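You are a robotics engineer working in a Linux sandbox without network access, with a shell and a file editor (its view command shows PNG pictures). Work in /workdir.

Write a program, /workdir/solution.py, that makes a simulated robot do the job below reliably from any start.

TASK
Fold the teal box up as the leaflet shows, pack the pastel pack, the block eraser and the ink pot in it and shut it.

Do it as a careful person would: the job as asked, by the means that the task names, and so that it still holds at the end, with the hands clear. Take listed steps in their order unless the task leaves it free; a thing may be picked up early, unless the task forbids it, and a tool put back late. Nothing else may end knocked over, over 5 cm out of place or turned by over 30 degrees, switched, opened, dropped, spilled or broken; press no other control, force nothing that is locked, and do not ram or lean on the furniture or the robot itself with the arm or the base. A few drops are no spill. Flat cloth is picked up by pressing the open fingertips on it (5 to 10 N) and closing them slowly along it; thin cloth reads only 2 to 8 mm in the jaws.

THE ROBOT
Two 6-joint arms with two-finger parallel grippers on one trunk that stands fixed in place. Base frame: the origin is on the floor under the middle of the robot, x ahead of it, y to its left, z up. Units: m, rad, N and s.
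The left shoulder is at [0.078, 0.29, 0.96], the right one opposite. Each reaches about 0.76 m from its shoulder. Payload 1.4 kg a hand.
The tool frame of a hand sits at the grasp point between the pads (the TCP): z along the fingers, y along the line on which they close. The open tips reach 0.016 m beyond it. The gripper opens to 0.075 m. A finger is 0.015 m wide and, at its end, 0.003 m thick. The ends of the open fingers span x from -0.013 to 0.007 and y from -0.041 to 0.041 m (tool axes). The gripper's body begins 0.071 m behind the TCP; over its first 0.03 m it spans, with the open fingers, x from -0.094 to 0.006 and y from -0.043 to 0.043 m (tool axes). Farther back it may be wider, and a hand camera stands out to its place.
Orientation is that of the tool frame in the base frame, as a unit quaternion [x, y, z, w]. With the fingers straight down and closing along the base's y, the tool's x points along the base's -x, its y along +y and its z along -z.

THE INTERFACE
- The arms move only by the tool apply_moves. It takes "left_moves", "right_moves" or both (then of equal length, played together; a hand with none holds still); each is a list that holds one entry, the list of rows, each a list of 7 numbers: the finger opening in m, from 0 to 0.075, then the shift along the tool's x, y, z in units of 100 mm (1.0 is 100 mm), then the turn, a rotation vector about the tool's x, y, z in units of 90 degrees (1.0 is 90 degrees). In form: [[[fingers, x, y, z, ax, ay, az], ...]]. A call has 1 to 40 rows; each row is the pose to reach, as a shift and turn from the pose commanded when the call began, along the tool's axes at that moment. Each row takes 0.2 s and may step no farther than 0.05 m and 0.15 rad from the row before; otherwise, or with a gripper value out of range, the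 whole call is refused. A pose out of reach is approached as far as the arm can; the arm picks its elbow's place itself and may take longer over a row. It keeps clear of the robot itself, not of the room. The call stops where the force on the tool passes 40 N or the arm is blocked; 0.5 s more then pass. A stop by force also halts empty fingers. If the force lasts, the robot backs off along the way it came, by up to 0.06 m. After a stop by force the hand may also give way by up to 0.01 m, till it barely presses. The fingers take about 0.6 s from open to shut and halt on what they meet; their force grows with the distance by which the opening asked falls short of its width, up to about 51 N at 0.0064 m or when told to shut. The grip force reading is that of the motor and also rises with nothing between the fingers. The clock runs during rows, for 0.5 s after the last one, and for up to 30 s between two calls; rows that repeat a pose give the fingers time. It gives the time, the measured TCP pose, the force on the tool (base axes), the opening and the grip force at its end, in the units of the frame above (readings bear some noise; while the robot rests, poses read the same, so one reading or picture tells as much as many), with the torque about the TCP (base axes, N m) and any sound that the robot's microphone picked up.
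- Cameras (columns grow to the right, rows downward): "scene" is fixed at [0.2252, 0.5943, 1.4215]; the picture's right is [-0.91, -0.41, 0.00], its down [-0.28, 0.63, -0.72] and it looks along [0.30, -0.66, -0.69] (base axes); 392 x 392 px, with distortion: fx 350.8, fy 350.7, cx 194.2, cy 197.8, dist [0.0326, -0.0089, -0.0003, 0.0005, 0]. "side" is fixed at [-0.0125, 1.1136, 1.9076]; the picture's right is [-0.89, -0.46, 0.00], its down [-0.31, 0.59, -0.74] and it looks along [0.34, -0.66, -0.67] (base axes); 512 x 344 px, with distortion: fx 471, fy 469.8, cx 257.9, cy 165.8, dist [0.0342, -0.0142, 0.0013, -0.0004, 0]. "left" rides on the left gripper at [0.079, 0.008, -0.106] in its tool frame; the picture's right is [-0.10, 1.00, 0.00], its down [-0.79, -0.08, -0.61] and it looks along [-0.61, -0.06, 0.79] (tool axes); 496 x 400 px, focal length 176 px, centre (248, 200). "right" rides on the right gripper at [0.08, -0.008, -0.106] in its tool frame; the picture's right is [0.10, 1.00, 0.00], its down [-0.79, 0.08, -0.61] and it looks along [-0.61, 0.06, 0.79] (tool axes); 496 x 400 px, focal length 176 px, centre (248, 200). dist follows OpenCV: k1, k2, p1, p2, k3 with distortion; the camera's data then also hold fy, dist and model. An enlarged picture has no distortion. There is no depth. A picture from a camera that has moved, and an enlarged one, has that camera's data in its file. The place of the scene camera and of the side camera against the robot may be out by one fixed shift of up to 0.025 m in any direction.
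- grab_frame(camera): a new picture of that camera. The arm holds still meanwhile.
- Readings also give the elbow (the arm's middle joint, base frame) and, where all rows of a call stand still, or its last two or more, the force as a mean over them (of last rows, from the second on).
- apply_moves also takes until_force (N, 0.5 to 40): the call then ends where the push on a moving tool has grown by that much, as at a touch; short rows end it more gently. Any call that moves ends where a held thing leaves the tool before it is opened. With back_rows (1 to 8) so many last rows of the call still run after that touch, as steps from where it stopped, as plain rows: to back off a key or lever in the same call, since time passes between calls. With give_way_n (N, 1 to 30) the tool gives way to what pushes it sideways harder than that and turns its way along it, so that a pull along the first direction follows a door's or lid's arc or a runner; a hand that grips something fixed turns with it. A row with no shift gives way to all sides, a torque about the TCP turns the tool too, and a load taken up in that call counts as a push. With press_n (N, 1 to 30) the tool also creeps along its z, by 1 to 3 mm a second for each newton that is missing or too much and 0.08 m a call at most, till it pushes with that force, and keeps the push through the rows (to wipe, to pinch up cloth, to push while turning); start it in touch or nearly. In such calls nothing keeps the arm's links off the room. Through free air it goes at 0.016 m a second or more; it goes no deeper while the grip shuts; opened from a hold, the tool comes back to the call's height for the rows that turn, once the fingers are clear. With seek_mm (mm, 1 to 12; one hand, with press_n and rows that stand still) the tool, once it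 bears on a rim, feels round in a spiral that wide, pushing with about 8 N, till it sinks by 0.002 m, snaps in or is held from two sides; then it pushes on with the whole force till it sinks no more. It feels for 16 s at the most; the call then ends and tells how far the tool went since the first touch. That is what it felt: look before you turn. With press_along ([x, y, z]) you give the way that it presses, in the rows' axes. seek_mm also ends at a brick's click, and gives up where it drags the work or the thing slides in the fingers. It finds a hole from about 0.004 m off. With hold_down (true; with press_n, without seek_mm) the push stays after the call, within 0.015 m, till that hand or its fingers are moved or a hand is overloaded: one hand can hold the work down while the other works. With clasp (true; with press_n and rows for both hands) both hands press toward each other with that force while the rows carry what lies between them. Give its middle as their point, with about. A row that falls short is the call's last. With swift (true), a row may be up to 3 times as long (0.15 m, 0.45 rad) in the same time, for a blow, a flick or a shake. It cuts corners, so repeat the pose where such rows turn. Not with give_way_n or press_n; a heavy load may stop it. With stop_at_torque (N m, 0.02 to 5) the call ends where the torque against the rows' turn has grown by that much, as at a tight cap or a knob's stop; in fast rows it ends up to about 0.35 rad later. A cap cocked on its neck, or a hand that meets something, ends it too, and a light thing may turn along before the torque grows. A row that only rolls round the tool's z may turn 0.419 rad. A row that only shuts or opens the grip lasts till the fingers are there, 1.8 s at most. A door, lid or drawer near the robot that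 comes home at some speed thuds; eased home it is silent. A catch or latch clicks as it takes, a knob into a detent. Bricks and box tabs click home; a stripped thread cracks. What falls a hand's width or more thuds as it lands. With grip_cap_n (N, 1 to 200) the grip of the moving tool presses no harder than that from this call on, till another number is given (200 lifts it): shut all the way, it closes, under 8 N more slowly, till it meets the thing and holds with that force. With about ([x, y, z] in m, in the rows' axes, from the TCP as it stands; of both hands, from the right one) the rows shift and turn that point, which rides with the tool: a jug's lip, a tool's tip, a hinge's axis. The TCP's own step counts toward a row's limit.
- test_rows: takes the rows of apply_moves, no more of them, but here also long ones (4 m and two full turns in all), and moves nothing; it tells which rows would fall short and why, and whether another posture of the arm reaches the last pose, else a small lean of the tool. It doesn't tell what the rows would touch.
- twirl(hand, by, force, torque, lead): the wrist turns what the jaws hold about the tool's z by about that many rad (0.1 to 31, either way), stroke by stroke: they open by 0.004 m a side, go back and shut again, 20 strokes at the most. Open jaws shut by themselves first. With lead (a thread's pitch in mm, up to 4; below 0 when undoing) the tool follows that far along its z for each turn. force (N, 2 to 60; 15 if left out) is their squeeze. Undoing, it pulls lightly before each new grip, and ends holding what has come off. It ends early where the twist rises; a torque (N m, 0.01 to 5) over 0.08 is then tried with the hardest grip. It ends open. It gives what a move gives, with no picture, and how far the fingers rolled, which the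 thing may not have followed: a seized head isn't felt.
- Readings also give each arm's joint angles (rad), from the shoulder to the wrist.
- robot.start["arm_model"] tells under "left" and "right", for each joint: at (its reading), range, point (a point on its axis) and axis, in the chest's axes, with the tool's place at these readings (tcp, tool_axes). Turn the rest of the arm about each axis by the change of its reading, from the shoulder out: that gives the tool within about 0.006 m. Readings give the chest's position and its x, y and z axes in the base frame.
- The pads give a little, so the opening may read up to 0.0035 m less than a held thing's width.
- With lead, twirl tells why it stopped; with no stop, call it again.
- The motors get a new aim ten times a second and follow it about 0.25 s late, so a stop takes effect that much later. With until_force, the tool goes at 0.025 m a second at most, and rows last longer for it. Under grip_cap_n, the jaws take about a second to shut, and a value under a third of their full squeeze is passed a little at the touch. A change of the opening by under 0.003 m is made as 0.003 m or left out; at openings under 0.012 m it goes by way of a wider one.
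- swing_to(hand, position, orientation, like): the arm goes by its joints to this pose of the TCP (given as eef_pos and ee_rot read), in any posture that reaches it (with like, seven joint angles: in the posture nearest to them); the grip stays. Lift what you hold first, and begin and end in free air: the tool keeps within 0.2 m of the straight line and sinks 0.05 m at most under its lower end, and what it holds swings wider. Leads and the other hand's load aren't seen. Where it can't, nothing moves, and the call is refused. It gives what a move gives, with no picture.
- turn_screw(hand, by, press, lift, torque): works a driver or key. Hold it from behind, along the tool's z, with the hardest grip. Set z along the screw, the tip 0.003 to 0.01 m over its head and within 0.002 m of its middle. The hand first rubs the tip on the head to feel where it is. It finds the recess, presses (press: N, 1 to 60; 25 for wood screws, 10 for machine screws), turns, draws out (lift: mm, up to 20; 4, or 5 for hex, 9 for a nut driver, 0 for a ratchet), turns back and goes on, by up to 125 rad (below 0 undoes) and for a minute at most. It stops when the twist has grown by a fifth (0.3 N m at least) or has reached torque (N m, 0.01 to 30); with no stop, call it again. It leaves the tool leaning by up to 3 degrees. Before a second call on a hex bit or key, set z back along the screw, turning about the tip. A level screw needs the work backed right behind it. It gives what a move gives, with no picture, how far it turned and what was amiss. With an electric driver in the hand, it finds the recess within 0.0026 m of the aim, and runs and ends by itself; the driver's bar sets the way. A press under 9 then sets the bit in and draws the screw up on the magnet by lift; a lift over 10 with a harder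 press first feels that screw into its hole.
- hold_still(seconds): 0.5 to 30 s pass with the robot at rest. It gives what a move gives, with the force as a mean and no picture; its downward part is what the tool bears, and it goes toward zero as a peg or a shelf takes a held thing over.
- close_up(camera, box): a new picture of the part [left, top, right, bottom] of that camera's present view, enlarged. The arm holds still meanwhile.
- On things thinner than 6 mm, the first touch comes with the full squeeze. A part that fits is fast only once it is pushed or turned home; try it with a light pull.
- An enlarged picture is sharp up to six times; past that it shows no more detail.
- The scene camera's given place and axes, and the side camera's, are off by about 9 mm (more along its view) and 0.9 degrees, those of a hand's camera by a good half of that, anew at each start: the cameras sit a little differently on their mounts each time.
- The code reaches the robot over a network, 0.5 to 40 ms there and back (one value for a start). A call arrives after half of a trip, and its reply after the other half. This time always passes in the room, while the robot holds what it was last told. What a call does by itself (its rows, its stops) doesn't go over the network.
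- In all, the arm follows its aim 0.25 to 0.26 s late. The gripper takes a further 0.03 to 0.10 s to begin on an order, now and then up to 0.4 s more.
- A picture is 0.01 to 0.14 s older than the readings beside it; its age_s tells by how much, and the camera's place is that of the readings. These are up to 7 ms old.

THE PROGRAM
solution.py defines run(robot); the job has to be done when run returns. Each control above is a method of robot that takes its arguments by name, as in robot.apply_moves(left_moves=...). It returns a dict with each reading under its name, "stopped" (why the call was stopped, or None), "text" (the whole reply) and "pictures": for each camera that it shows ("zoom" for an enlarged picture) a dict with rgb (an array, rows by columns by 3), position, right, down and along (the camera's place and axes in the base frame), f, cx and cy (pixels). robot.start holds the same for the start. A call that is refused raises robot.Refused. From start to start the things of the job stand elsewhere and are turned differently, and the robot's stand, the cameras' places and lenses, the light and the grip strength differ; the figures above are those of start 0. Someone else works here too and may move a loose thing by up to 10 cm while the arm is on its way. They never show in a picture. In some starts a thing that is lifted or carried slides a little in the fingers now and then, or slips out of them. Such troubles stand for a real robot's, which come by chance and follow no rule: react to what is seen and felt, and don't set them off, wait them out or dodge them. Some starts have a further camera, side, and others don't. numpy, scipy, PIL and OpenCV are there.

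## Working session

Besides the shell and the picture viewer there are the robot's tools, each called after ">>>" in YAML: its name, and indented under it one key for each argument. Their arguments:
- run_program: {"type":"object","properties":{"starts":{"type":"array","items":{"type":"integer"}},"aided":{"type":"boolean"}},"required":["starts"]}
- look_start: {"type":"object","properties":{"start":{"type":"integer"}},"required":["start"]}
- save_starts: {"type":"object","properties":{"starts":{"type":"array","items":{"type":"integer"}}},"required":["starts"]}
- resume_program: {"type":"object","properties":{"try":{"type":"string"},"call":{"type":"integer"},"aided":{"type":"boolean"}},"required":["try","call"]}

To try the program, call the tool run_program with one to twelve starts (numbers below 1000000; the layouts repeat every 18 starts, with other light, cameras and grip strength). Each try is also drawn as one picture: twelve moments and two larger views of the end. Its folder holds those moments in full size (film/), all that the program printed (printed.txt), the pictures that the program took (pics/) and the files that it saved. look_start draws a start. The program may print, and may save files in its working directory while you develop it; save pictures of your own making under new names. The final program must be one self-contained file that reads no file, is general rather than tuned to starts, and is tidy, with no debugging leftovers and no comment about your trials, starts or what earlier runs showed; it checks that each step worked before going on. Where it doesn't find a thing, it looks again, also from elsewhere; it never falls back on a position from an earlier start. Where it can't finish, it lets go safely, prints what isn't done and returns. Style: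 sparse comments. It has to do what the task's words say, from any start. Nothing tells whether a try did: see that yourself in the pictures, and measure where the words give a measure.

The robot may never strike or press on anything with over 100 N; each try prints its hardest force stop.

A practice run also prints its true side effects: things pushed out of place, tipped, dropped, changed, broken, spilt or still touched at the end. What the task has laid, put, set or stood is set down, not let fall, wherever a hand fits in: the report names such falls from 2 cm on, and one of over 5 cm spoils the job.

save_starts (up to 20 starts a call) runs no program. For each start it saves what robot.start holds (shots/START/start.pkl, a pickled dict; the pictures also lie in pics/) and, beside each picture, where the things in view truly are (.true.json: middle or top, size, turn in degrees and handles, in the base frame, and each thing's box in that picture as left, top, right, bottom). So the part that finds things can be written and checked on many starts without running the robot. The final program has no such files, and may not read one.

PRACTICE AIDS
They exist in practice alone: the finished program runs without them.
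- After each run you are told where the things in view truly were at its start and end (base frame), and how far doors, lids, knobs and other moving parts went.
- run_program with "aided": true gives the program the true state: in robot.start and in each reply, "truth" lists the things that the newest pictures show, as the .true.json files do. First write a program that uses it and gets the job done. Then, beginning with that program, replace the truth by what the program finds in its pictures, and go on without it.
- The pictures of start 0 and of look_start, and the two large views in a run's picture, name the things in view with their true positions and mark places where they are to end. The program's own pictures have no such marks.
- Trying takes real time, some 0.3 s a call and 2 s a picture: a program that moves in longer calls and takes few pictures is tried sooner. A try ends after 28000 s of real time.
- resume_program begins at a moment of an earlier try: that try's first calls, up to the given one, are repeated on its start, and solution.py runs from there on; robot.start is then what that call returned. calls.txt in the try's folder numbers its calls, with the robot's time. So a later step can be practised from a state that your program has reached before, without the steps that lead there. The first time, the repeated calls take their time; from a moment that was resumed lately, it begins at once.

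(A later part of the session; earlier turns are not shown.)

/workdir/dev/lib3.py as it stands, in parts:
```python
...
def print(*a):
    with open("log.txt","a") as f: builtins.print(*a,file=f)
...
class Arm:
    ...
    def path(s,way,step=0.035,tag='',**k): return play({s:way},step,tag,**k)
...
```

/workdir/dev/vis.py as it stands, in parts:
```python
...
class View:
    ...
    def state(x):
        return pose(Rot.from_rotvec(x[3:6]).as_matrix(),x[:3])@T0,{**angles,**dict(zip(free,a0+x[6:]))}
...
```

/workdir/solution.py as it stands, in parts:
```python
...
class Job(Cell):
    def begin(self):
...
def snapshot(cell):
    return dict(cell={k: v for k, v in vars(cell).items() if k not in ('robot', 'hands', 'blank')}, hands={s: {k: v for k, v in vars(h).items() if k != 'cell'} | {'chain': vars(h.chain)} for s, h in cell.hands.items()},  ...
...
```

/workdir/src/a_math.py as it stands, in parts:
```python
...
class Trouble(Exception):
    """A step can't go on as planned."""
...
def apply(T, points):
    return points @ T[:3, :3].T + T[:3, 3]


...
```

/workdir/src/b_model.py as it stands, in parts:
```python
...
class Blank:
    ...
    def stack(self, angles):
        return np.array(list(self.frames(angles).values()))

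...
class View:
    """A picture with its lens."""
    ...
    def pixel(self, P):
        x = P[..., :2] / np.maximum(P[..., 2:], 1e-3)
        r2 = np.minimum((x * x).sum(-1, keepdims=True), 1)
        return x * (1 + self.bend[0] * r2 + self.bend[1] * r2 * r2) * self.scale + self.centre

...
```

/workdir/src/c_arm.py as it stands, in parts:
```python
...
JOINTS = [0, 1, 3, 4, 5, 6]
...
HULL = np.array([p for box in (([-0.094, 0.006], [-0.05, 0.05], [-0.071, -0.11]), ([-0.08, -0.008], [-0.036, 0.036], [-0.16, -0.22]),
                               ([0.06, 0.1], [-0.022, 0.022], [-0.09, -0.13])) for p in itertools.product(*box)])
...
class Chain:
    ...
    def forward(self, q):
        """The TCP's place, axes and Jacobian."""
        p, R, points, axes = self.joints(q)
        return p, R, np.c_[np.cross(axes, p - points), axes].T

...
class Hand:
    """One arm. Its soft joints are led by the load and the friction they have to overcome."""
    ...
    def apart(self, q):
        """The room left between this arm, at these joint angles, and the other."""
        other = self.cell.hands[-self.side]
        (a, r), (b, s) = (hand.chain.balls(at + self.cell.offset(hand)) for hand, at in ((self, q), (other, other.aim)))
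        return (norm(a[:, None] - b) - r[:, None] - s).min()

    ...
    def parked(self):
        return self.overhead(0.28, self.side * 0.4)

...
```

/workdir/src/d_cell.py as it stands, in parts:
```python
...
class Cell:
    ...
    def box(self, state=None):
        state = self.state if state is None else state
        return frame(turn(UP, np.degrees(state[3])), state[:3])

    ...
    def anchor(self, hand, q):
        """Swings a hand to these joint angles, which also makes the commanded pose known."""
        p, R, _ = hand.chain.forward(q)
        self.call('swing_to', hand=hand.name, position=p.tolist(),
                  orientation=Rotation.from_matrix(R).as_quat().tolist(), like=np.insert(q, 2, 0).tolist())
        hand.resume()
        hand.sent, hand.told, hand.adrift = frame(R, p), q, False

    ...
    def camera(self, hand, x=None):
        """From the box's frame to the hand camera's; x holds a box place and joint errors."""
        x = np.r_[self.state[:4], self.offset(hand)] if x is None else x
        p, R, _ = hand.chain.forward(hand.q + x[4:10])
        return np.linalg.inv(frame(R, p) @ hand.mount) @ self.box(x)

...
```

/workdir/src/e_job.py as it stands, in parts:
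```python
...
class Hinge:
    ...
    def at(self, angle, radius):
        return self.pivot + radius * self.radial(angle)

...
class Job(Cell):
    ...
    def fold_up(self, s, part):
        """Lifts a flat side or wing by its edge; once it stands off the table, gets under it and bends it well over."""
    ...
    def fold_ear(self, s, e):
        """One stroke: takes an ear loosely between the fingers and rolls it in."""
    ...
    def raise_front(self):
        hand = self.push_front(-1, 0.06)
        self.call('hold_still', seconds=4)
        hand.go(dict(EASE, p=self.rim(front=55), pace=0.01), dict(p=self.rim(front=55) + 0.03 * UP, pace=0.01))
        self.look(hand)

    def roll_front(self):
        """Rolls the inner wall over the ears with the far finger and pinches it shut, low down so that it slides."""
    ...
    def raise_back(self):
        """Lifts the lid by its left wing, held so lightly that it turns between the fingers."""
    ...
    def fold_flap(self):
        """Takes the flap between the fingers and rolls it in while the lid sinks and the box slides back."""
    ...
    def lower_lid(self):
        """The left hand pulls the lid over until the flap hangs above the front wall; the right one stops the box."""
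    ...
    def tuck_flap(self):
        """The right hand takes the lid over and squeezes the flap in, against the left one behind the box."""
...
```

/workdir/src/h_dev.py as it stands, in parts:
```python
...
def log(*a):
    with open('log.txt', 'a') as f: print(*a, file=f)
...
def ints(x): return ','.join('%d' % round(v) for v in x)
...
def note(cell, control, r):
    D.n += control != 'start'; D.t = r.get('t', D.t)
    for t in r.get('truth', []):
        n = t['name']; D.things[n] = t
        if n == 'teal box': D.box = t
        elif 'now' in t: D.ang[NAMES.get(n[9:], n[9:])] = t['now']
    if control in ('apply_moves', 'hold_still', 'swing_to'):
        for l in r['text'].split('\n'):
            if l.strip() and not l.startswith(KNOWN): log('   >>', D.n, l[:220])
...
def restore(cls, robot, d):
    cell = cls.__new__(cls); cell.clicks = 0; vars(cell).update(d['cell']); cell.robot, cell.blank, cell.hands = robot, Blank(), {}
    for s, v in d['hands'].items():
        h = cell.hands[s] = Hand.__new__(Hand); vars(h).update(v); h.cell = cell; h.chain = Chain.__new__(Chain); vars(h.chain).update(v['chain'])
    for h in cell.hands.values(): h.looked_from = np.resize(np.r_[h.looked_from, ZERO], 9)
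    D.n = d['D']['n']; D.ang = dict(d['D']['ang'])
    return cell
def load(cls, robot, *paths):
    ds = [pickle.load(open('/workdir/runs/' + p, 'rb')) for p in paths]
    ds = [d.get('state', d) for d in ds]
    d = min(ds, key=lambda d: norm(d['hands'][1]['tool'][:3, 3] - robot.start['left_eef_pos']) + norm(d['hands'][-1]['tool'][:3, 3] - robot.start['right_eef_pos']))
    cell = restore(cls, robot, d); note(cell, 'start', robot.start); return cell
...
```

```bash
cd /workdir && ls shots/0 shots/0/pics && python3 - <<'E'
import json, glob, numpy as np
for s in range(18):
    th = {}
    for f in glob.glob(f'shots/{s}/pics/*.true.json'):
        d = json.load(open(f))
        for t in (d if isinstance(d, list) else d.get('things', d.get('truth', []))):
            th.setdefault(t['name'], t)
    if s == 0: print(th['pastel pack'], th['ink pot'], th['block eraser'], list(th))
    out = []
    for n in ('pastel pack', 'block eraser', 'ink pot'):
        t = th[n]; c = np.array(t['centre']); d = c[:2] - [0.06, -0.3]
        out.append('%s (%.2f,%.2f) r%.2f az%.0f yaw%.0f %s' % (n.split()[-1][:3], c[0], c[1], np.hypot(*d), np.degrees(np.arctan2(d[1], d[0])), t['yaw'], ','.join('%.0f' % (x*1e3) for x in t['size'])))
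    print(s, ' | '.join(out))
E
```

```text
shots/0:
pics
start.pkl

shots/0/pics:
000_left.json
000_left.png
000_left.true.json
000_right.json
000_right.png
000_right.true.json
000_scene.json
000_scene.png
000_scene.true.json
000_side.json
000_side.png
000_side.true.json
{'name': 'pastel pack', 'centre': [0.433, -0.11, 0.748], 'size': [0.045, 0.075, 0.017], 'yaw': -36.0, 'tilt': 0, 'foot_top_z': [0.74, 0.757], 'box': [288, 153, 304, 167]} {'name': 'ink pot', 'centre': [0.638, -0.056, 0.755], 'size': [0.034, 0.034, 0.031], 'yaw': 167.0, 'tilt': 0, 'foot_top_z': [0.74, 0.771], 'box': [238, 144, 250, 155]} {'name': 'block eraser', 'centre': [0.319, -0.12, 0.748], 'size': [0.028, 0.05, 0.016], 'yaw': 38.0, 'tilt': 0, 'foot_top_z': [0.74, 0.756], 'box': [324, 160, 336, 172]} ['teal box', 'pastel pack', 'teal box inside', 'block eraser', 'ink pot', 'teal box wall top', 'teal box front wall', 'teal box inner wall', 'teal box left front ear', 'teal box right front ear', 'teal box left side', 'teal box right side', 'teal box back wall', 'teal box left back ear', 'teal box right back ear', 'teal box lid']
0 pac (0.43,-0.11) r0.42 az27 yaw-36 45,75,17 | era (0.32,-0.12) r0.32 az35 yaw38 28,50,16 | pot (0.64,-0.06) r0.63 az23 yaw167 34,34,31
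1 pac (0.59,-0.16) r0.55 az15 yaw8 45,75,17 | era (0.44,-0.14) r0.42 az23 yaw-69 28,50,16 | pot (0.69,-0.14) r0.65 az15 yaw-34 34,34,31
2 pac (0.29,-0.12) r0.30 az38 yaw-59 45,75,17 | era (0.52,-0.11) r0.50 az23 yaw-145 28,50,16 | pot (0.59,-0.11) r0.56 az20 yaw-59 34,34,31
3 pac (0.60,-0.08) r0.58 az22 yaw126 45,75,17 | era (0.41,-0.10) r0.40 az30 yaw88 28,50,16 | pot (0.50,-0.13) r0.47 az21 yaw72 34,34,31
4 pac (0.43,-0.11) r0.42 az27 yaw-114 45,75,17 | era (0.70,-0.04) r0.69 az22 yaw-92 28,50,16 | pot (0.62,-0.06) r0.61 az23 yaw-64 34,34,31
5 pac (0.40,-0.08) r0.40 az34 yaw130 45,75,17 | era (0.55,-0.09) r0.53 az24 yaw147 28,50,16 | pot (0.65,-0.00) r0.66 az27 yaw108 34,34,31
6 pac (0.27,-0.19) r0.24 az27 yaw177 45,75,17 | era (0.38,-0.20) r0.34 az18 yaw89 28,50,16 | pot (0.57,-0.22) r0.52 az9 yaw40 34,34,31
7 pac (0.26,-0.14) r0.25 az38 yaw105 45,75,17 | era (0.54,-0.13) r0.51 az19 yaw146 28,50,16 | pot (0.40,-0.10) r0.40 az30 yaw149 34,34,31
8 pac (0.27,-0.10) r0.28 az43 yaw-75 45,75,17 | era (0.42,-0.11) r0.40 az28 yaw-75 28,50,16 | pot (0.49,-0.09) r0.48 az26 yaw-27 34,34,31
9 pac (0.30,-0.23) r0.26 az16 yaw-155 45,75,17 | era (0.38,-0.20) r0.34 az18 yaw-40 28,50,16 | pot (0.46,-0.23) r0.41 az10 yaw-175 34,34,31
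10 pac (0.35,-0.08) r0.37 az37 yaw88 45,75,17 | era (0.49,-0.12) r0.46 az23 yaw38 28,50,16 | pot (0.61,-0.14) r0.57 az16 yaw-144 34,34,31
11 pac (0.31,-0.14) r0.30 az33 yaw-70 45,75,17 | era (0.22,-0.13) r0.23 az46 yaw-16 28,50,16 | pot (0.50,-0.10) r0.48 az24 yaw-67 34,34,31
12 pac (0.27,-0.11) r0.28 az42 yaw77 45,75,17 | era (0.35,-0.17) r0.32 az24 yaw7 28,50,16 | pot (0.38,-0.24) r0.32 az11 yaw95 34,34,31
13 pac (0.30,-0.05) r0.35 az46 yaw155 45,75,17 | era (0.58,-0.06) r0.57 az25 yaw-28 28,50,16 | pot (0.40,-0.09) r0.40 az32 yaw95 34,34,31
14 pac (0.29,0.00) r0.38 az53 yaw13 45,75,17 | era (0.36,-0.03) r0.41 az43 yaw165 28,50,16 | pot (0.47,-0.02) r0.50 az34 yaw28 34,34,31
15 pac (0.30,-0.08) r0.33 az42 yaw-77 45,75,17 | era (0.45,-0.11) r0.43 az25 yaw121 28,50,16 | pot (0.53,-0.08) r0.52 az25 yaw158 34,34,31
16 pac (0.26,-0.10) r0.28 az46 yaw-92 45,75,17 | era (0.36,-0.11) r0.35 az32 yaw58 28,50,16 | pot (0.47,-0.07) r0.47 az29 yaw-172 34,34,31
17 pac (0.29,-0.12) r0.29 az39 yaw97 45,75,17 | era (0.52,-0.12) r0.50 az22 yaw-92 28,50,16 | pot (0.43,-0.09) r0.43 az30 yaw-40 34,34,31
```

```bash
cd /workdir && python3 - <<'E'
import cv2, numpy as np, glob
ims = [cv2.imread(glob.glob(f'shots/{s}/pics/*right.png')[0]) for s in (1, 3, 4, 5, 9, 12)]
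cv2.imwrite('tmp/m.png', np.vstack([np.hstack(ims[:3]), np.hstack(ims[3:])]))
E
```

```text
(no output)
```

View /workdir/tmp/m.png

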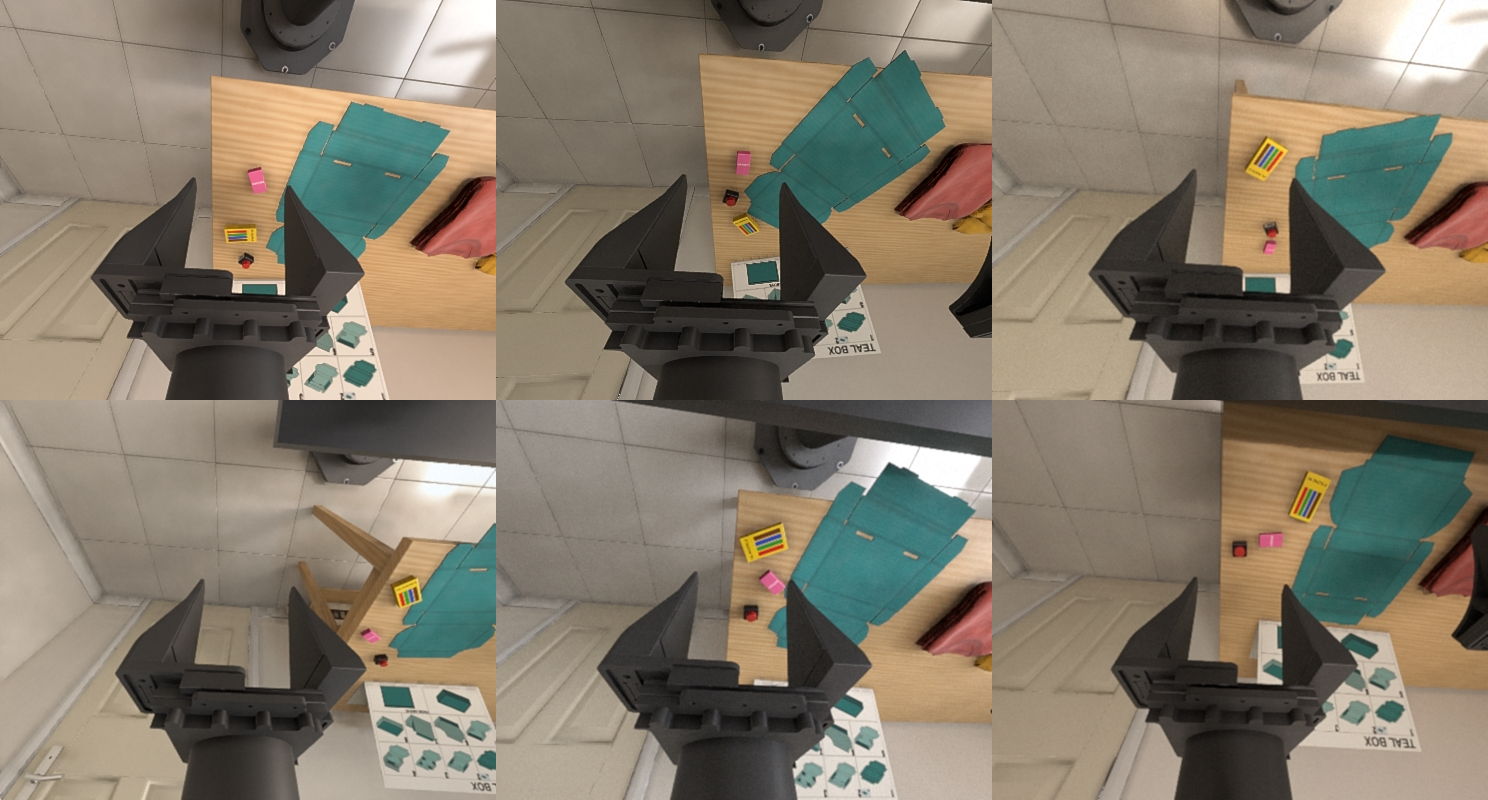

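```bash
cd /workdir && cat tmp/t1.py; cat > tmp/map1.py <<'E'
import sys, pickle, json, glob
sys.path.insert(0, '/workdir')
import solution as S
from solution import *
S.log = lambda *a: None
S.report = lambda *a: None
class R: pass
def start(s):
    r = R(); r.start = pickle.load(open(f'/workdir/shots/{s}/start.pkl', 'rb'))
    j = Job(r); j.anchor = lambda *a: None
    j.begin(); return j
if __name__ == '__main__':
    out = {}
    for s in range(18):
        j = start(s); out[s] = snapshot(j); print(s, j.state[:4])
    pickle.dump(out, open('/workdir/tmp/begun.pkl', 'wb'))
E
cd tmp && time python3 map1.py
```

```text
import pickle,os,time,json,glob
src=''.join(open('/workdir/src/'+f).read() for f in('a_math.py','b_model.py','c_arm.py','d_cell.py','h_dev.py')); exec(src)
os.makedirs('/workdir/tmp/o',exist_ok=True); os.chdir('/workdir/tmp/o'); log=print
class Rb: pass
for s in range(18):
    rb=Rb(); rb.start=pickle.load(open(f'/workdir/shots/{s}/start.pkl','rb'))
    T=[t for f in glob.glob(f'/workdir/shots/{s}/pics/*.true.json') for t in json.load(open(f))['things'] if t['name']=='teal box'][0]
    D.box=T; D.n=s; t=time.time()
    c=Cell(rb)
    for h in c.hands.values():
        v=View(rb.start['pictures'][h.name]); ok=c.calibrate(h,v); assert ok
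        if h.side>0: c.search(h,v)
        else: f=c.fit(h,v); c.accept(f); report(c,h,v,f,'%.1fs'%(time.time()-t))
0 [0.415 0.105 0.742 0.069]
1 [ 0.455  0.071  0.74  -0.163]
2 [0.402 0.092 0.74  0.515]
3 [ 0.387  0.142  0.742 -0.501]
4 [0.49  0.128 0.74  0.316]
5 [0.391 0.1   0.742 0.097]
6 [0.416 0.03  0.739 0.528]
7 [ 0.364  0.118  0.74  -0.441]
8 [ 0.492  0.103  0.742 -2.8  ]
9 [ 0.329 -0.002  0.74  -0.236]
10 [0.473 0.121 0.741 0.145]
11 [0.302 0.071 0.741 0.046]
12 [ 0.427  0.062  0.74  -3.199]
13 [ 0.399  0.175  0.742 -0.293]
14 [0.438 0.193 0.74  0.523]
15 [0.394 0.134 0.741 0.179]
16 [0.279 0.126 0.742 0.125]
17 [0.382 0.117 0.741 0.277]Traceback (most recent call last):
  File "/workdir/tmp/map1.py", line 16, in <module>
    pickle.dump(out, open('/workdir/tmp/begun.pkl', 'wb'))
    ~~~~~~~~~~~^^^^^^^^^^^^^^^^^^^^^^^^^^^^^^^^^^^^^^^^^^^
AttributeError: Can't get local object 'start.<locals>.<lambda>'

real	0m57.711s
user	0m53.458s
sys	0m0.699s
```

```bash
cd /workdir/tmp && sed -i 's/j.begin(); return j/j.begin(); del j.anchor; return j/' map1.py && python3 map1.py >/dev/null && cat > map2.py <<'E'
from map1 import *
B = pickle.load(open('begun.pkl', 'rb'))
def get(s):
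    r = R(); r.start = pickle.load(open(f'/workdir/shots/{s}/start.pkl', 'rb'))
    return restore(Job, r, pickle.loads(pickle.dumps(B[s])))
def truth(s):
    th = {}
    for f in glob.glob(f'/workdir/shots/{s}/pics/*.true.json'):
        for t in json.load(open(f))['things']: th.setdefault(t['name'], t)
    return th
if __name__ == '__main__':
    xs, ys = np.arange(0.85, 0.1, -0.003), np.arange(0.6, -0.35, -0.003)
    G = np.stack([*np.meshgrid(xs, ys, indexing='ij'), np.full((len(xs), len(ys)), 0.74)], -1)
    tiles = []
    for s in range(18):
        j = get(s); im = np.zeros((*G.shape[:2], 3), 'u1'); 
        for side, h in j.hands.items():
            v = View(j.robot.start['pictures'][h.name])
            P = apply(j.camera(h) @ np.linalg.inv(j.box()), G); at = v.pixel(P).astype('f4')
            w = cv2.remap(v.rgb, at[..., 0], at[..., 1], cv2.INTER_LINEAR)
            ok = (w.max(2) > 75) & (P[..., 2] > 0.02) & ((im.max(2) == 0) | (G[..., 1] < j.state[1]))
            im[ok] = w[ok]
        im = im[..., ::-1].copy()
        for x in np.arange(0.2, 0.81, 0.1):
            for y in np.arange(-0.3, 0.55, 0.1): cv2.circle(im, (int((0.6 - y) / 0.003), int((0.85 - x) / 0.003)), 3 if abs(y) < 0.01 else 1, (255, 0, 0), -1)
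        cv2.putText(im, str(s), (3, 18), 0, 0.7, (255, 255, 255), 2); tiles.append(im)
    cv2.imwrite('m.png', np.vstack([np.hstack(tiles[i:i + 6]) for i in (0, 6, 12)]))
E
python3 map2.py
```

```text
(no output)
```

View /workdir/tmp/m.png

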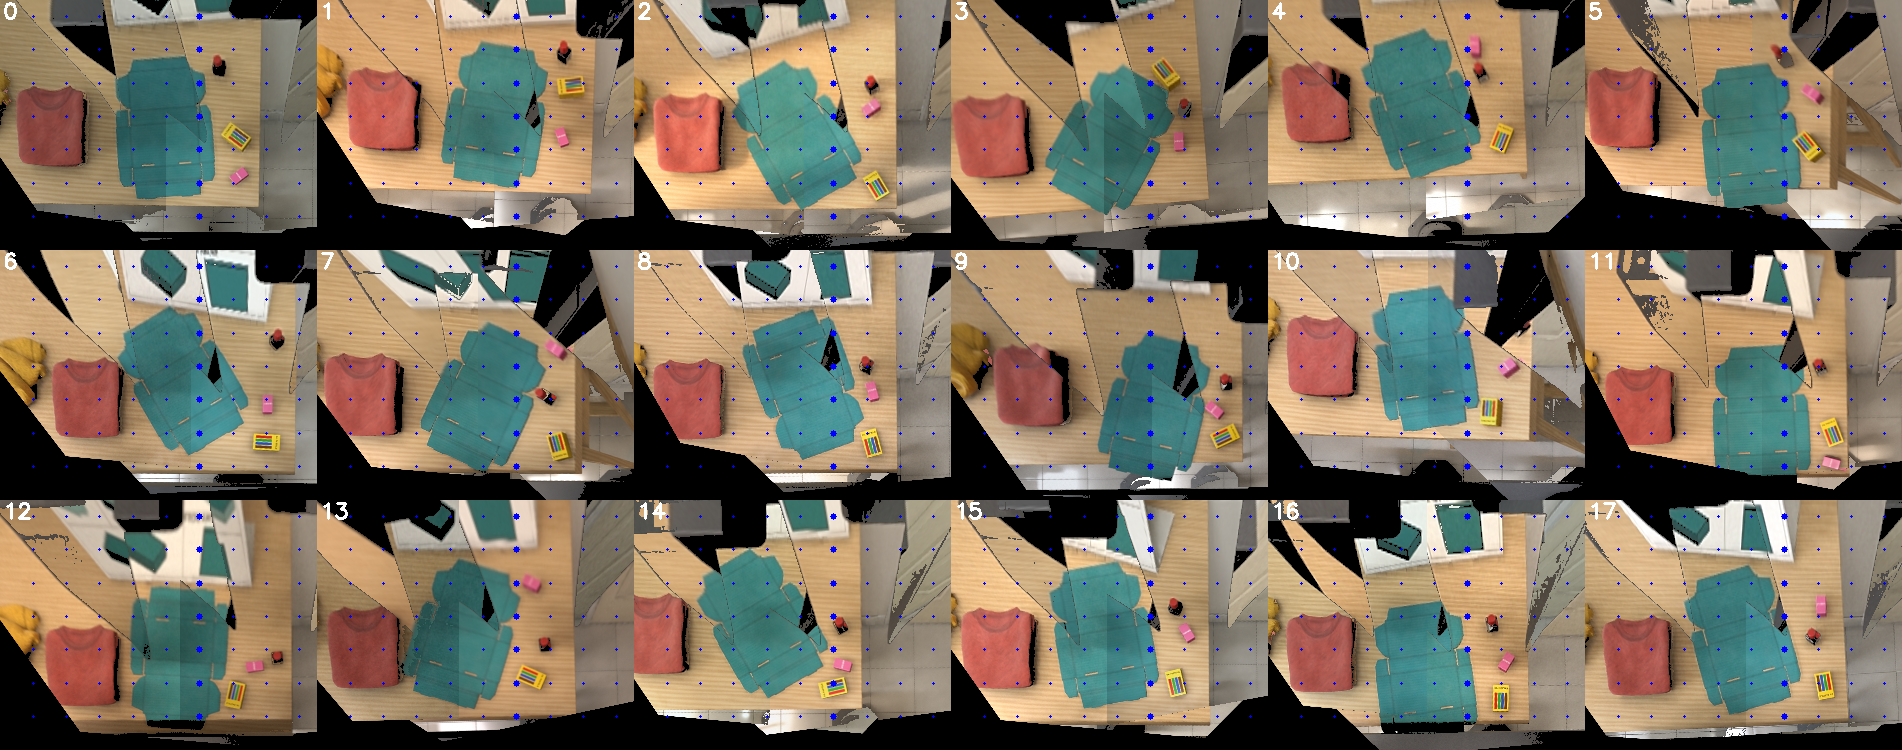

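```bash
cd /workdir/tmp && cat > dry.py <<'E'
"""Dry run: perfect tracking, no physics."""
from map2 import *
S.say = lambda *a: None
class Dry(Job):
    low = 1; jm = 9
    def call(self, control, **a):
        if control == 'apply_moves':
            for h in self.hands.values():
                if h.name + '_moves' in a: h.q, h.tool, h.opening = h.aim, h.sent, h.gap
        if control == 'swing_to':
            h = self.hands[1 if a['hand'] == 'left' else -1]; h.q = np.array(a['like'])[JOINTS]
        return dict(text='', stopped=None)
    def look(self, hand): self.unsure = {}
    def survey(self): raise Trouble('survey')
_expand = Hand.expand
def expand(self, stop, count):
    first = self.aim
    c = _expand(self, stop, count)
    for t in np.linspace(0, 1, min(count, 4) + 1)[1:]:
        q = first + t * (self.aim - first)
        self.cell.low = min(self.cell.low, self.apart(q))
    for k in c:
        p, R, _ = self.chain.forward(k[:6]); x, _, z = (p + HULL @ R.T).T
        self.cell.keep = min(getattr(self.cell, 'keep', 1), np.maximum(x - 0.165, z - 0.86).min())
    return c
Hand.expand = expand
def dry(x, y, yaw, **angles):
    j = get(0); j.__class__ = Dry
    j.state[:] = 0; j.state[:4] = x, y, 0.74, np.radians(yaw); j.angles = {k.replace('_', ' '): v for k, v in angles.items()}
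    for h in j.hands.values(): j.anchor(h, h.parked())
    return j
SID = dict(left_side=79, right_side=79)
EAR = dict(SID, left_front_ear=85, right_front_ear=85, left_back_ear=85, right_back_ear=85)
FRO = dict({k: 89 for k in EAR}, front=89, top=89, inner=89)
WIN = dict(FRO, left_wing=83, right_wing=83)
BAC = dict(WIN, back=38, lid=3)
FLA = dict(BAC, flap=79)
def attempt(j, f):
    plans = []
    S.log = lambda *a: plans.append(a)
    try: f(j)
    except Trouble as e: return 'X', plans
    return '%d/%d' % (min(j.low * 1e3, 99), min(j.keep * 1e3, 99)), plans
def front(j):
    j.raise_front(); j.clicks = 0; j.roll_front()
STEPS = dict(
    ears=(SID, lambda j: [j.fold_ear(s, e) for s in (-1, 1) for e in (1, -1)], lambda P: ','.join(p[2].split(',')[1] for p in P if p[0] == 'plan')),
    rock=(EAR, lambda j: j.rock(-1), lambda P: ' '.join('%d' % p[2] for p in P)),
    front=(dict(EAR, front=28), front, lambda P: ''),
    wings=(FRO, lambda j: [j.fold_up(s, 'wing') for s in (1, 1, -1, -1)], lambda P: ','.join(p[2][6:] for p in P[::2])),
    back=(WIN, lambda j: j.raise_back(), lambda P: ' '.join(ints(p[1]) for p in P)),
    flap=(BAC, lambda j: j.fold_flap(), lambda P: ' '.join(ints(np.r_[p[1:4], p[4] * 100]) for p in P)),
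    shut=(FLA, lambda j: (j.lower_lid(), j.tuck_flap()), lambda P: ''))
if __name__ == '__main__':
    for name in sys.argv[2:]:
        ang, f, show = STEPS[name]; print('==', name)
        xs = eval(sys.argv[1])
        for x in xs:
            row = []
            for y in 0.02, 0.07, 0.12, 0.17, 0.22:
                r, P = attempt(dry(x, y, 0, **ang), f); row.append('%-24s' % (r + ' ' + show(P)))
            print(x, *row, flush=True)
E
(python3 dry.py "(.33,.35,.37,.39,.42)" ears rock front > d1.txt 2>&1 &) ; time python3 dry.py "(.28,.30,.33,.36,.39)" wings back flap shut; sleep 20; cat d1.txt
```

```text
== wings
0.28 65/99 0,0                65/99 0,0                65/99 0,3                66/99 0,12               68/93 0,24              
0.3 65/99 0,0                65/99 0,0                65/99 0,6                66/99 0,18               69/99 0,30              
0.33 65/99 0,0                65/99 0,6                66/99 0,12               69/99 0,24               72/99 0,36              
0.36 66/99 3,6                66/99 0,12               68/99 0,21               70/99 0,30               X 3                     
0.39 66/99 9,12               67/99 6,18               69/99 6,27               71/99 6,36               X                       
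== back
0.28 X                        X                        X                        X                        X                       
0.3 22/17 5,44               18/16 5,44               15/15 5,44               14/15 5,44               13/15 5,44              
0.33 25/21 5,56               19/21 5,56               16/19 5,56               14/18 5,56               13/18 5,56              
0.36 29/51 5,56               23/50 5,56               19/49 5,56               16/48 5,56               14/48 5,56              
0.39 32/80 15,56              26/80 15,56              21/79 5,56               18/78 5,56               16/78 5,56              
== flap
0.28 99/73 -25,40,147,0       99/99 -25,40,147,3       99/99 -25,40,147,3       99/99 -25,40,147,6       99/99 -12,44,147,6      
0.3 99/91 -25,44,147,0       99/93 -25,44,147,0       99/99 -25,44,147,3       99/99 -12,44,147,3       99/99 -12,44,147,3      
0.33 99/99 -25,48,147,0       99/99 -25,48,147,0       99/99 -25,48,147,0       99/99 -12,48,147,0       99/99 -12,48,147,0      
0.36 99/99 -25,56,147,0       99/99 -25,52,147,0       99/99 -25,52,147,0       99/99 -12,52,147,0       99/99 -12,52,147,0      
0.39 X                        99/99 -25,56,147,0       99/99 -25,56,147,0       99/99 -12,56,147,0       99/99 -12,56,147,0      
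== shut
0.28 28/-41                   28/-40                   28/-40                   X                        28/-41                  
0.3 28/-29                   28/-30                   28/-29                   28/-29                   28/-29                  
0.33 28/-6                    28/-6                    28/-6                    28/-7                    28/-8                   
0.36 28/11                    28/12                    28/12                    28/12                    28/11                   
0.39 28/29                    28/29                    28/30                    28/30                    28/30                   
== ears
0.33 -38/20 150,75,150,75     10/19 150,55,125,75      16/18 150,55,125,100     -22/17 150,55,125,100    X 150                   
0.35 -32/14 150,75,125,75     14/10 150,55,125,75      18/8 150,55,125,100      -19/7 150,55,125,100     12/14 150,55,100,125    
0.37 16/22 125,150,125,150    17/14 150,150,125,75     20/15 150,150,125,100    -17/15 150,150,125,100   X                       
0.39 19/27 125,150,125,150    20/23 150,150,125,75     22/23 125,150,125,100    -15/24 150,150,125,100   X                       
0.42 24/57 125,150,125,150    -6/36 125,150,125,150    25/53 125,150,125,100    X                        X                       
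== rock
0.33 99/16 62                 99/16 62                 99/19 62                 99/19 62                 99/15 62                
0.35 99/36 62                 99/36 62                 99/35 62                 99/35 62                 99/35 62                
0.37 99/27 62                 99/26 62                 99/26 62                 99/28 62                 99/26 62                
0.39 99/16 62                 99/15 62                 99/17 62                 99/19 62                 99/15 62                
0.42 99/15 62                 99/14 62                 99/17 62                 99/17 62                 99/44 62                
== front
0.33 -18/-7                   -15/-14                  -10/-16                  -1/-16                   -22/-15                 
0.35 -17/4                    -14/3                    -8/2                     0/2                      -20/3                   
0.37 -16/21                   -13/22                   -6/22                    2/22                     -18/22                  
0.39 -15/34                   -11/34                   -4/34                    -17/34                   -35/33                  
0.42 -13/64                   -9/64                    -2/64                    -14/63                   -32/63                  
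real	1m29.679s
user	1m4.366s
sys	0m0.205s
```

```bash
cd /workdir/tmp && cat > dry2.py <<'E'
from dry import *
import traceback
def trace(j, f, limit=0.012):
    play = j.play
    def p(ways, **o):
        j.low = 1; r = play(ways, **o)
        if j.low < limit:
            st = [s for s in traceback.extract_stack()[:-1] if s.filename.endswith('solution.py') and s.name not in ('go',)]
            print('   %d' % (j.low * 1e3), [h.name for h in ways], [(s.name, s.lineno) for s in st])
        return r
    j.play = p
    S.log = lambda *a: print('  ', *a)
    try: f(j)
    except Trouble as e: print(e)
if __name__ == '__main__':
  for name, x, y, yaw in eval(sys.argv[1]):
    print(name, x, y, yaw); ang, f, _ = STEPS[name]; trace(dry(x, y, yaw, **ang), f)
E
python3 dry2.py "[('ears',.36,.16,0),('ears',.36,.16,10),('ears',.36,.05,0),('front',.36,.11,0),('front',.36,.16,0),('front',.39,.16,0),('front',.36,.05,0)]"
```

```text
ears 0.36 0.16 0
   plan right back ear 0,150 (80, 1, -12)
   plan right front ear 20,150 (80, -1, -12)
   plan left back ear 0,125 (80, -1, 12)
   -20 ['left'] [('fold_ear', 983)]
   -20 ['left'] [('fold_ear', 987)]
   -11 ['left'] [('fold_ear', 988), ('withdraw', 924)]
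   plan left front ear 40,100 (80, -1, 0)
   -15 ['left'] [('fold_ear', 979), ('straddle', 917)]
ears 0.36 0.16 10
   plan right back ear 0,125 (80, 1, -12)
   plan right front ear 40,150 (80, -1, 0)
   plan left back ear 0,125 (80, -1, 0)
   plan left front ear 0,100 (80, -1, 12)
ears 0.36 0.05 0
   plan right back ear 0,150 (80, 1, 0)
   plan right front ear 40,150 (80, -1, -12)
   plan left back ear 0,125 (80, -1, 0)
   plan left front ear 40,75 (80, -1, 0)
front 0.36 0.11 0
   -9 ['left'] [('raise_front', 1074), ('push_front', 1070), ('shove', 1045)]
   -6 ['left'] [('raise_front', 1076)]
front 0.36 0.16 0
   0 ['left'] [('raise_front', 1074), ('push_front', 1070), ('shove', 1045)]
   1 ['left'] [('raise_front', 1076)]
front 0.39 0.16 0
   -17 ['left'] [('raise_front', 1074), ('push_front', 1070), ('shove', 1045)]
   -12 ['left'] [('raise_front', 1076)]
   5 ['left'] [('roll_front', 1081), ('push_front', 1064)]
front 0.36 0.05 0
   -15 ['left'] [('raise_front', 1074), ('push_front', 1070), ('shove', 1045)]
   -10 ['left'] [('raise_front', 1076)]
   9 ['left'] [('roll_front', 1081), ('push_front', 1064)]
```

```bash
cd /workdir && python3 - <<'E'
import cv2, numpy as np, glob, json
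rows = []
for n in ('pastel pack', 'block eraser', 'ink pot'):
    row = []
    for s in (0, 6, 7, 9, 11, 12, 13, 14, 16):
        im = cv2.imread(f'shots/{s}/pics/000_right.png')
        T = [t for t in json.load(open(f'shots/{s}/pics/000_right.true.json'))['things'] if t['name'] == n]
        if not T: row.append(np.zeros((200, 200, 3), 'u1')); continue
        l, t, r, b = T[0]['box']; k = 64 if n[0] == 'p' else 40
        row.append(cv2.resize(cv2.getRectSubPix(im, (k, k), ((l + r) / 2, (t + b) / 2)), (200, 200), interpolation=cv2.INTER_CUBIC))
    rows.append(np.hstack(row))
cv2.imwrite('tmp/m.png', np.vstack(rows))
E
```

```text
(no output)
```

View /workdir/tmp/m.png

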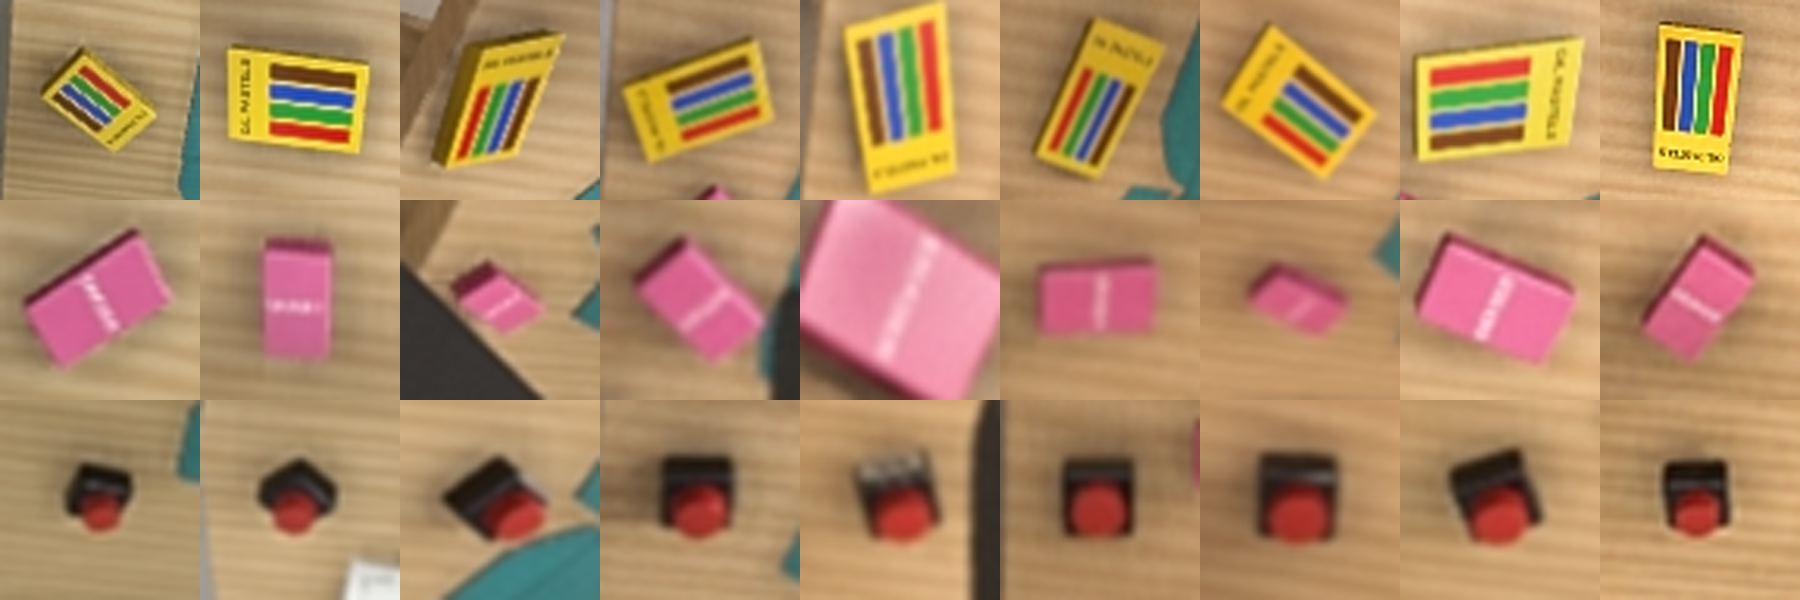

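```bash
cd /workdir/tmp && cat > col.py <<'E'
from map2 import *
import matplotlib
E
python3 - <<'E'
import cv2, numpy as np, json
W = 900; im2 = np.full((W, W, 3), 255, 'u1')
for s in range(18):
    for cam in ('right', 'left'):
        im = cv2.imread(f'/workdir/shots/{s}/pics/000_{cam}.png')[..., ::-1]
        L = np.log(cv2.GaussianBlur(im.astype('f4'), (0, 0), 0.6) + 12); c = np.dstack([L[..., 0] - L[..., 1], L[..., 1] - L[..., 2]])
        cand = (abs(c[..., 0] - 0.25) < 0.17) & (abs(c[..., 1] - 0.4) < 0.17) & (im.mean(2) > 80)
        w = np.median(c[cand], 0); 
        if cam == 'right': print(s, w.round(2), np.median(im[cand], 0), cand.sum(), np.percentile(c[cand] - w, [3, 97], axis=0).round(2).tolist())
        d = (c - w).reshape(-1, 2); col = im.reshape(-1, 3)
        p = np.round(np.c_[300 + d[:, 0] * 300, 500 - d[:, 1] * 300]).astype(int); ok = (p >= 0).all(1) & (p < W).all(1)
        im2[p[ok, 1], p[ok, 0]] = col[ok][:, ::-1]
for k in np.arange(-1, 2.01, 0.25):
    cv2.line(im2, (int(300 + k * 300), 0), (int(300 + k * 300), W), (0, 0, 0) if k == 0 else (200, 200, 200), 1); cv2.line(im2, (0, int(500 - k * 300)), (W, int(500 - k * 300)), (0, 0, 0) if k == 0 else (200, 200, 200), 1)
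cv2.imwrite('/workdir/tmp/m.png', im2)
E
```

```text
0 [0.14 0.29] [174. 149. 109.] 25553 [[-0.02, -0.05], [0.02, 0.04]]
1 [0.23 0.33] [209. 163. 113.] 30643 [[-0.05, -0.09], [0.03, 0.04]]
2 [0.18 0.29] [207. 170. 124.] 21741 [[-0.03, -0.05], [0.04, 0.05]]
3 [0.21 0.33] [171. 137.  94.] 30285 [[-0.03, -0.07], [0.03, 0.04]]
4 [0.21 0.33] [196. 156. 108.] 24100 [[-0.03, -0.08], [0.03, 0.04]]
5 [0.2  0.31] [173. 141. 100.] 12517 [[-0.03, -0.06], [0.07, 0.09]]
6 [0.15 0.26] [187. 159. 119.] 31446 [[-0.02, -0.03], [0.04, 0.05]]
7 [0.18 0.28] [180. 150. 110.] 17200 [[-0.02, -0.04], [0.07, 0.1]]
8 [0.18 0.26] [200. 165. 124.] 27177 [[-0.02, -0.03], [0.03, 0.05]]
9 [0.19 0.28] [183. 150. 110.] 20200 [[-0.02, -0.04], [0.04, 0.04]]
10 [0.2  0.28] [126. 100.  72.] 4207 [[-0.07, -0.05], [0.04, 0.11]]
11 [0.21 0.33] [197. 158. 111.] 29230 [[-0.03, -0.08], [0.03, 0.04]]
12 [0.23 0.34] [167. 131.  90.] 26539 [[-0.03, -0.06], [0.03, 0.04]]
13 [0.24 0.32] [186. 145. 102.] 36802 [[-0.03, -0.08], [0.03, 0.04]]
14 [0.2 0.3] [211. 171. 123.] 32383 [[-0.04, -0.06], [0.02, 0.05]]
15 [0.16 0.27] [195. 164. 123.] 31727 [[-0.03, -0.03], [0.03, 0.05]]
16 [0.21 0.32] [207. 165. 117.] 23639 [[-0.04, -0.08], [0.04, 0.05]]
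17 [0.17 0.27] [193. 161. 120.] 33738 [[-0.02, -0.03], [0.04, 0.05]]
```

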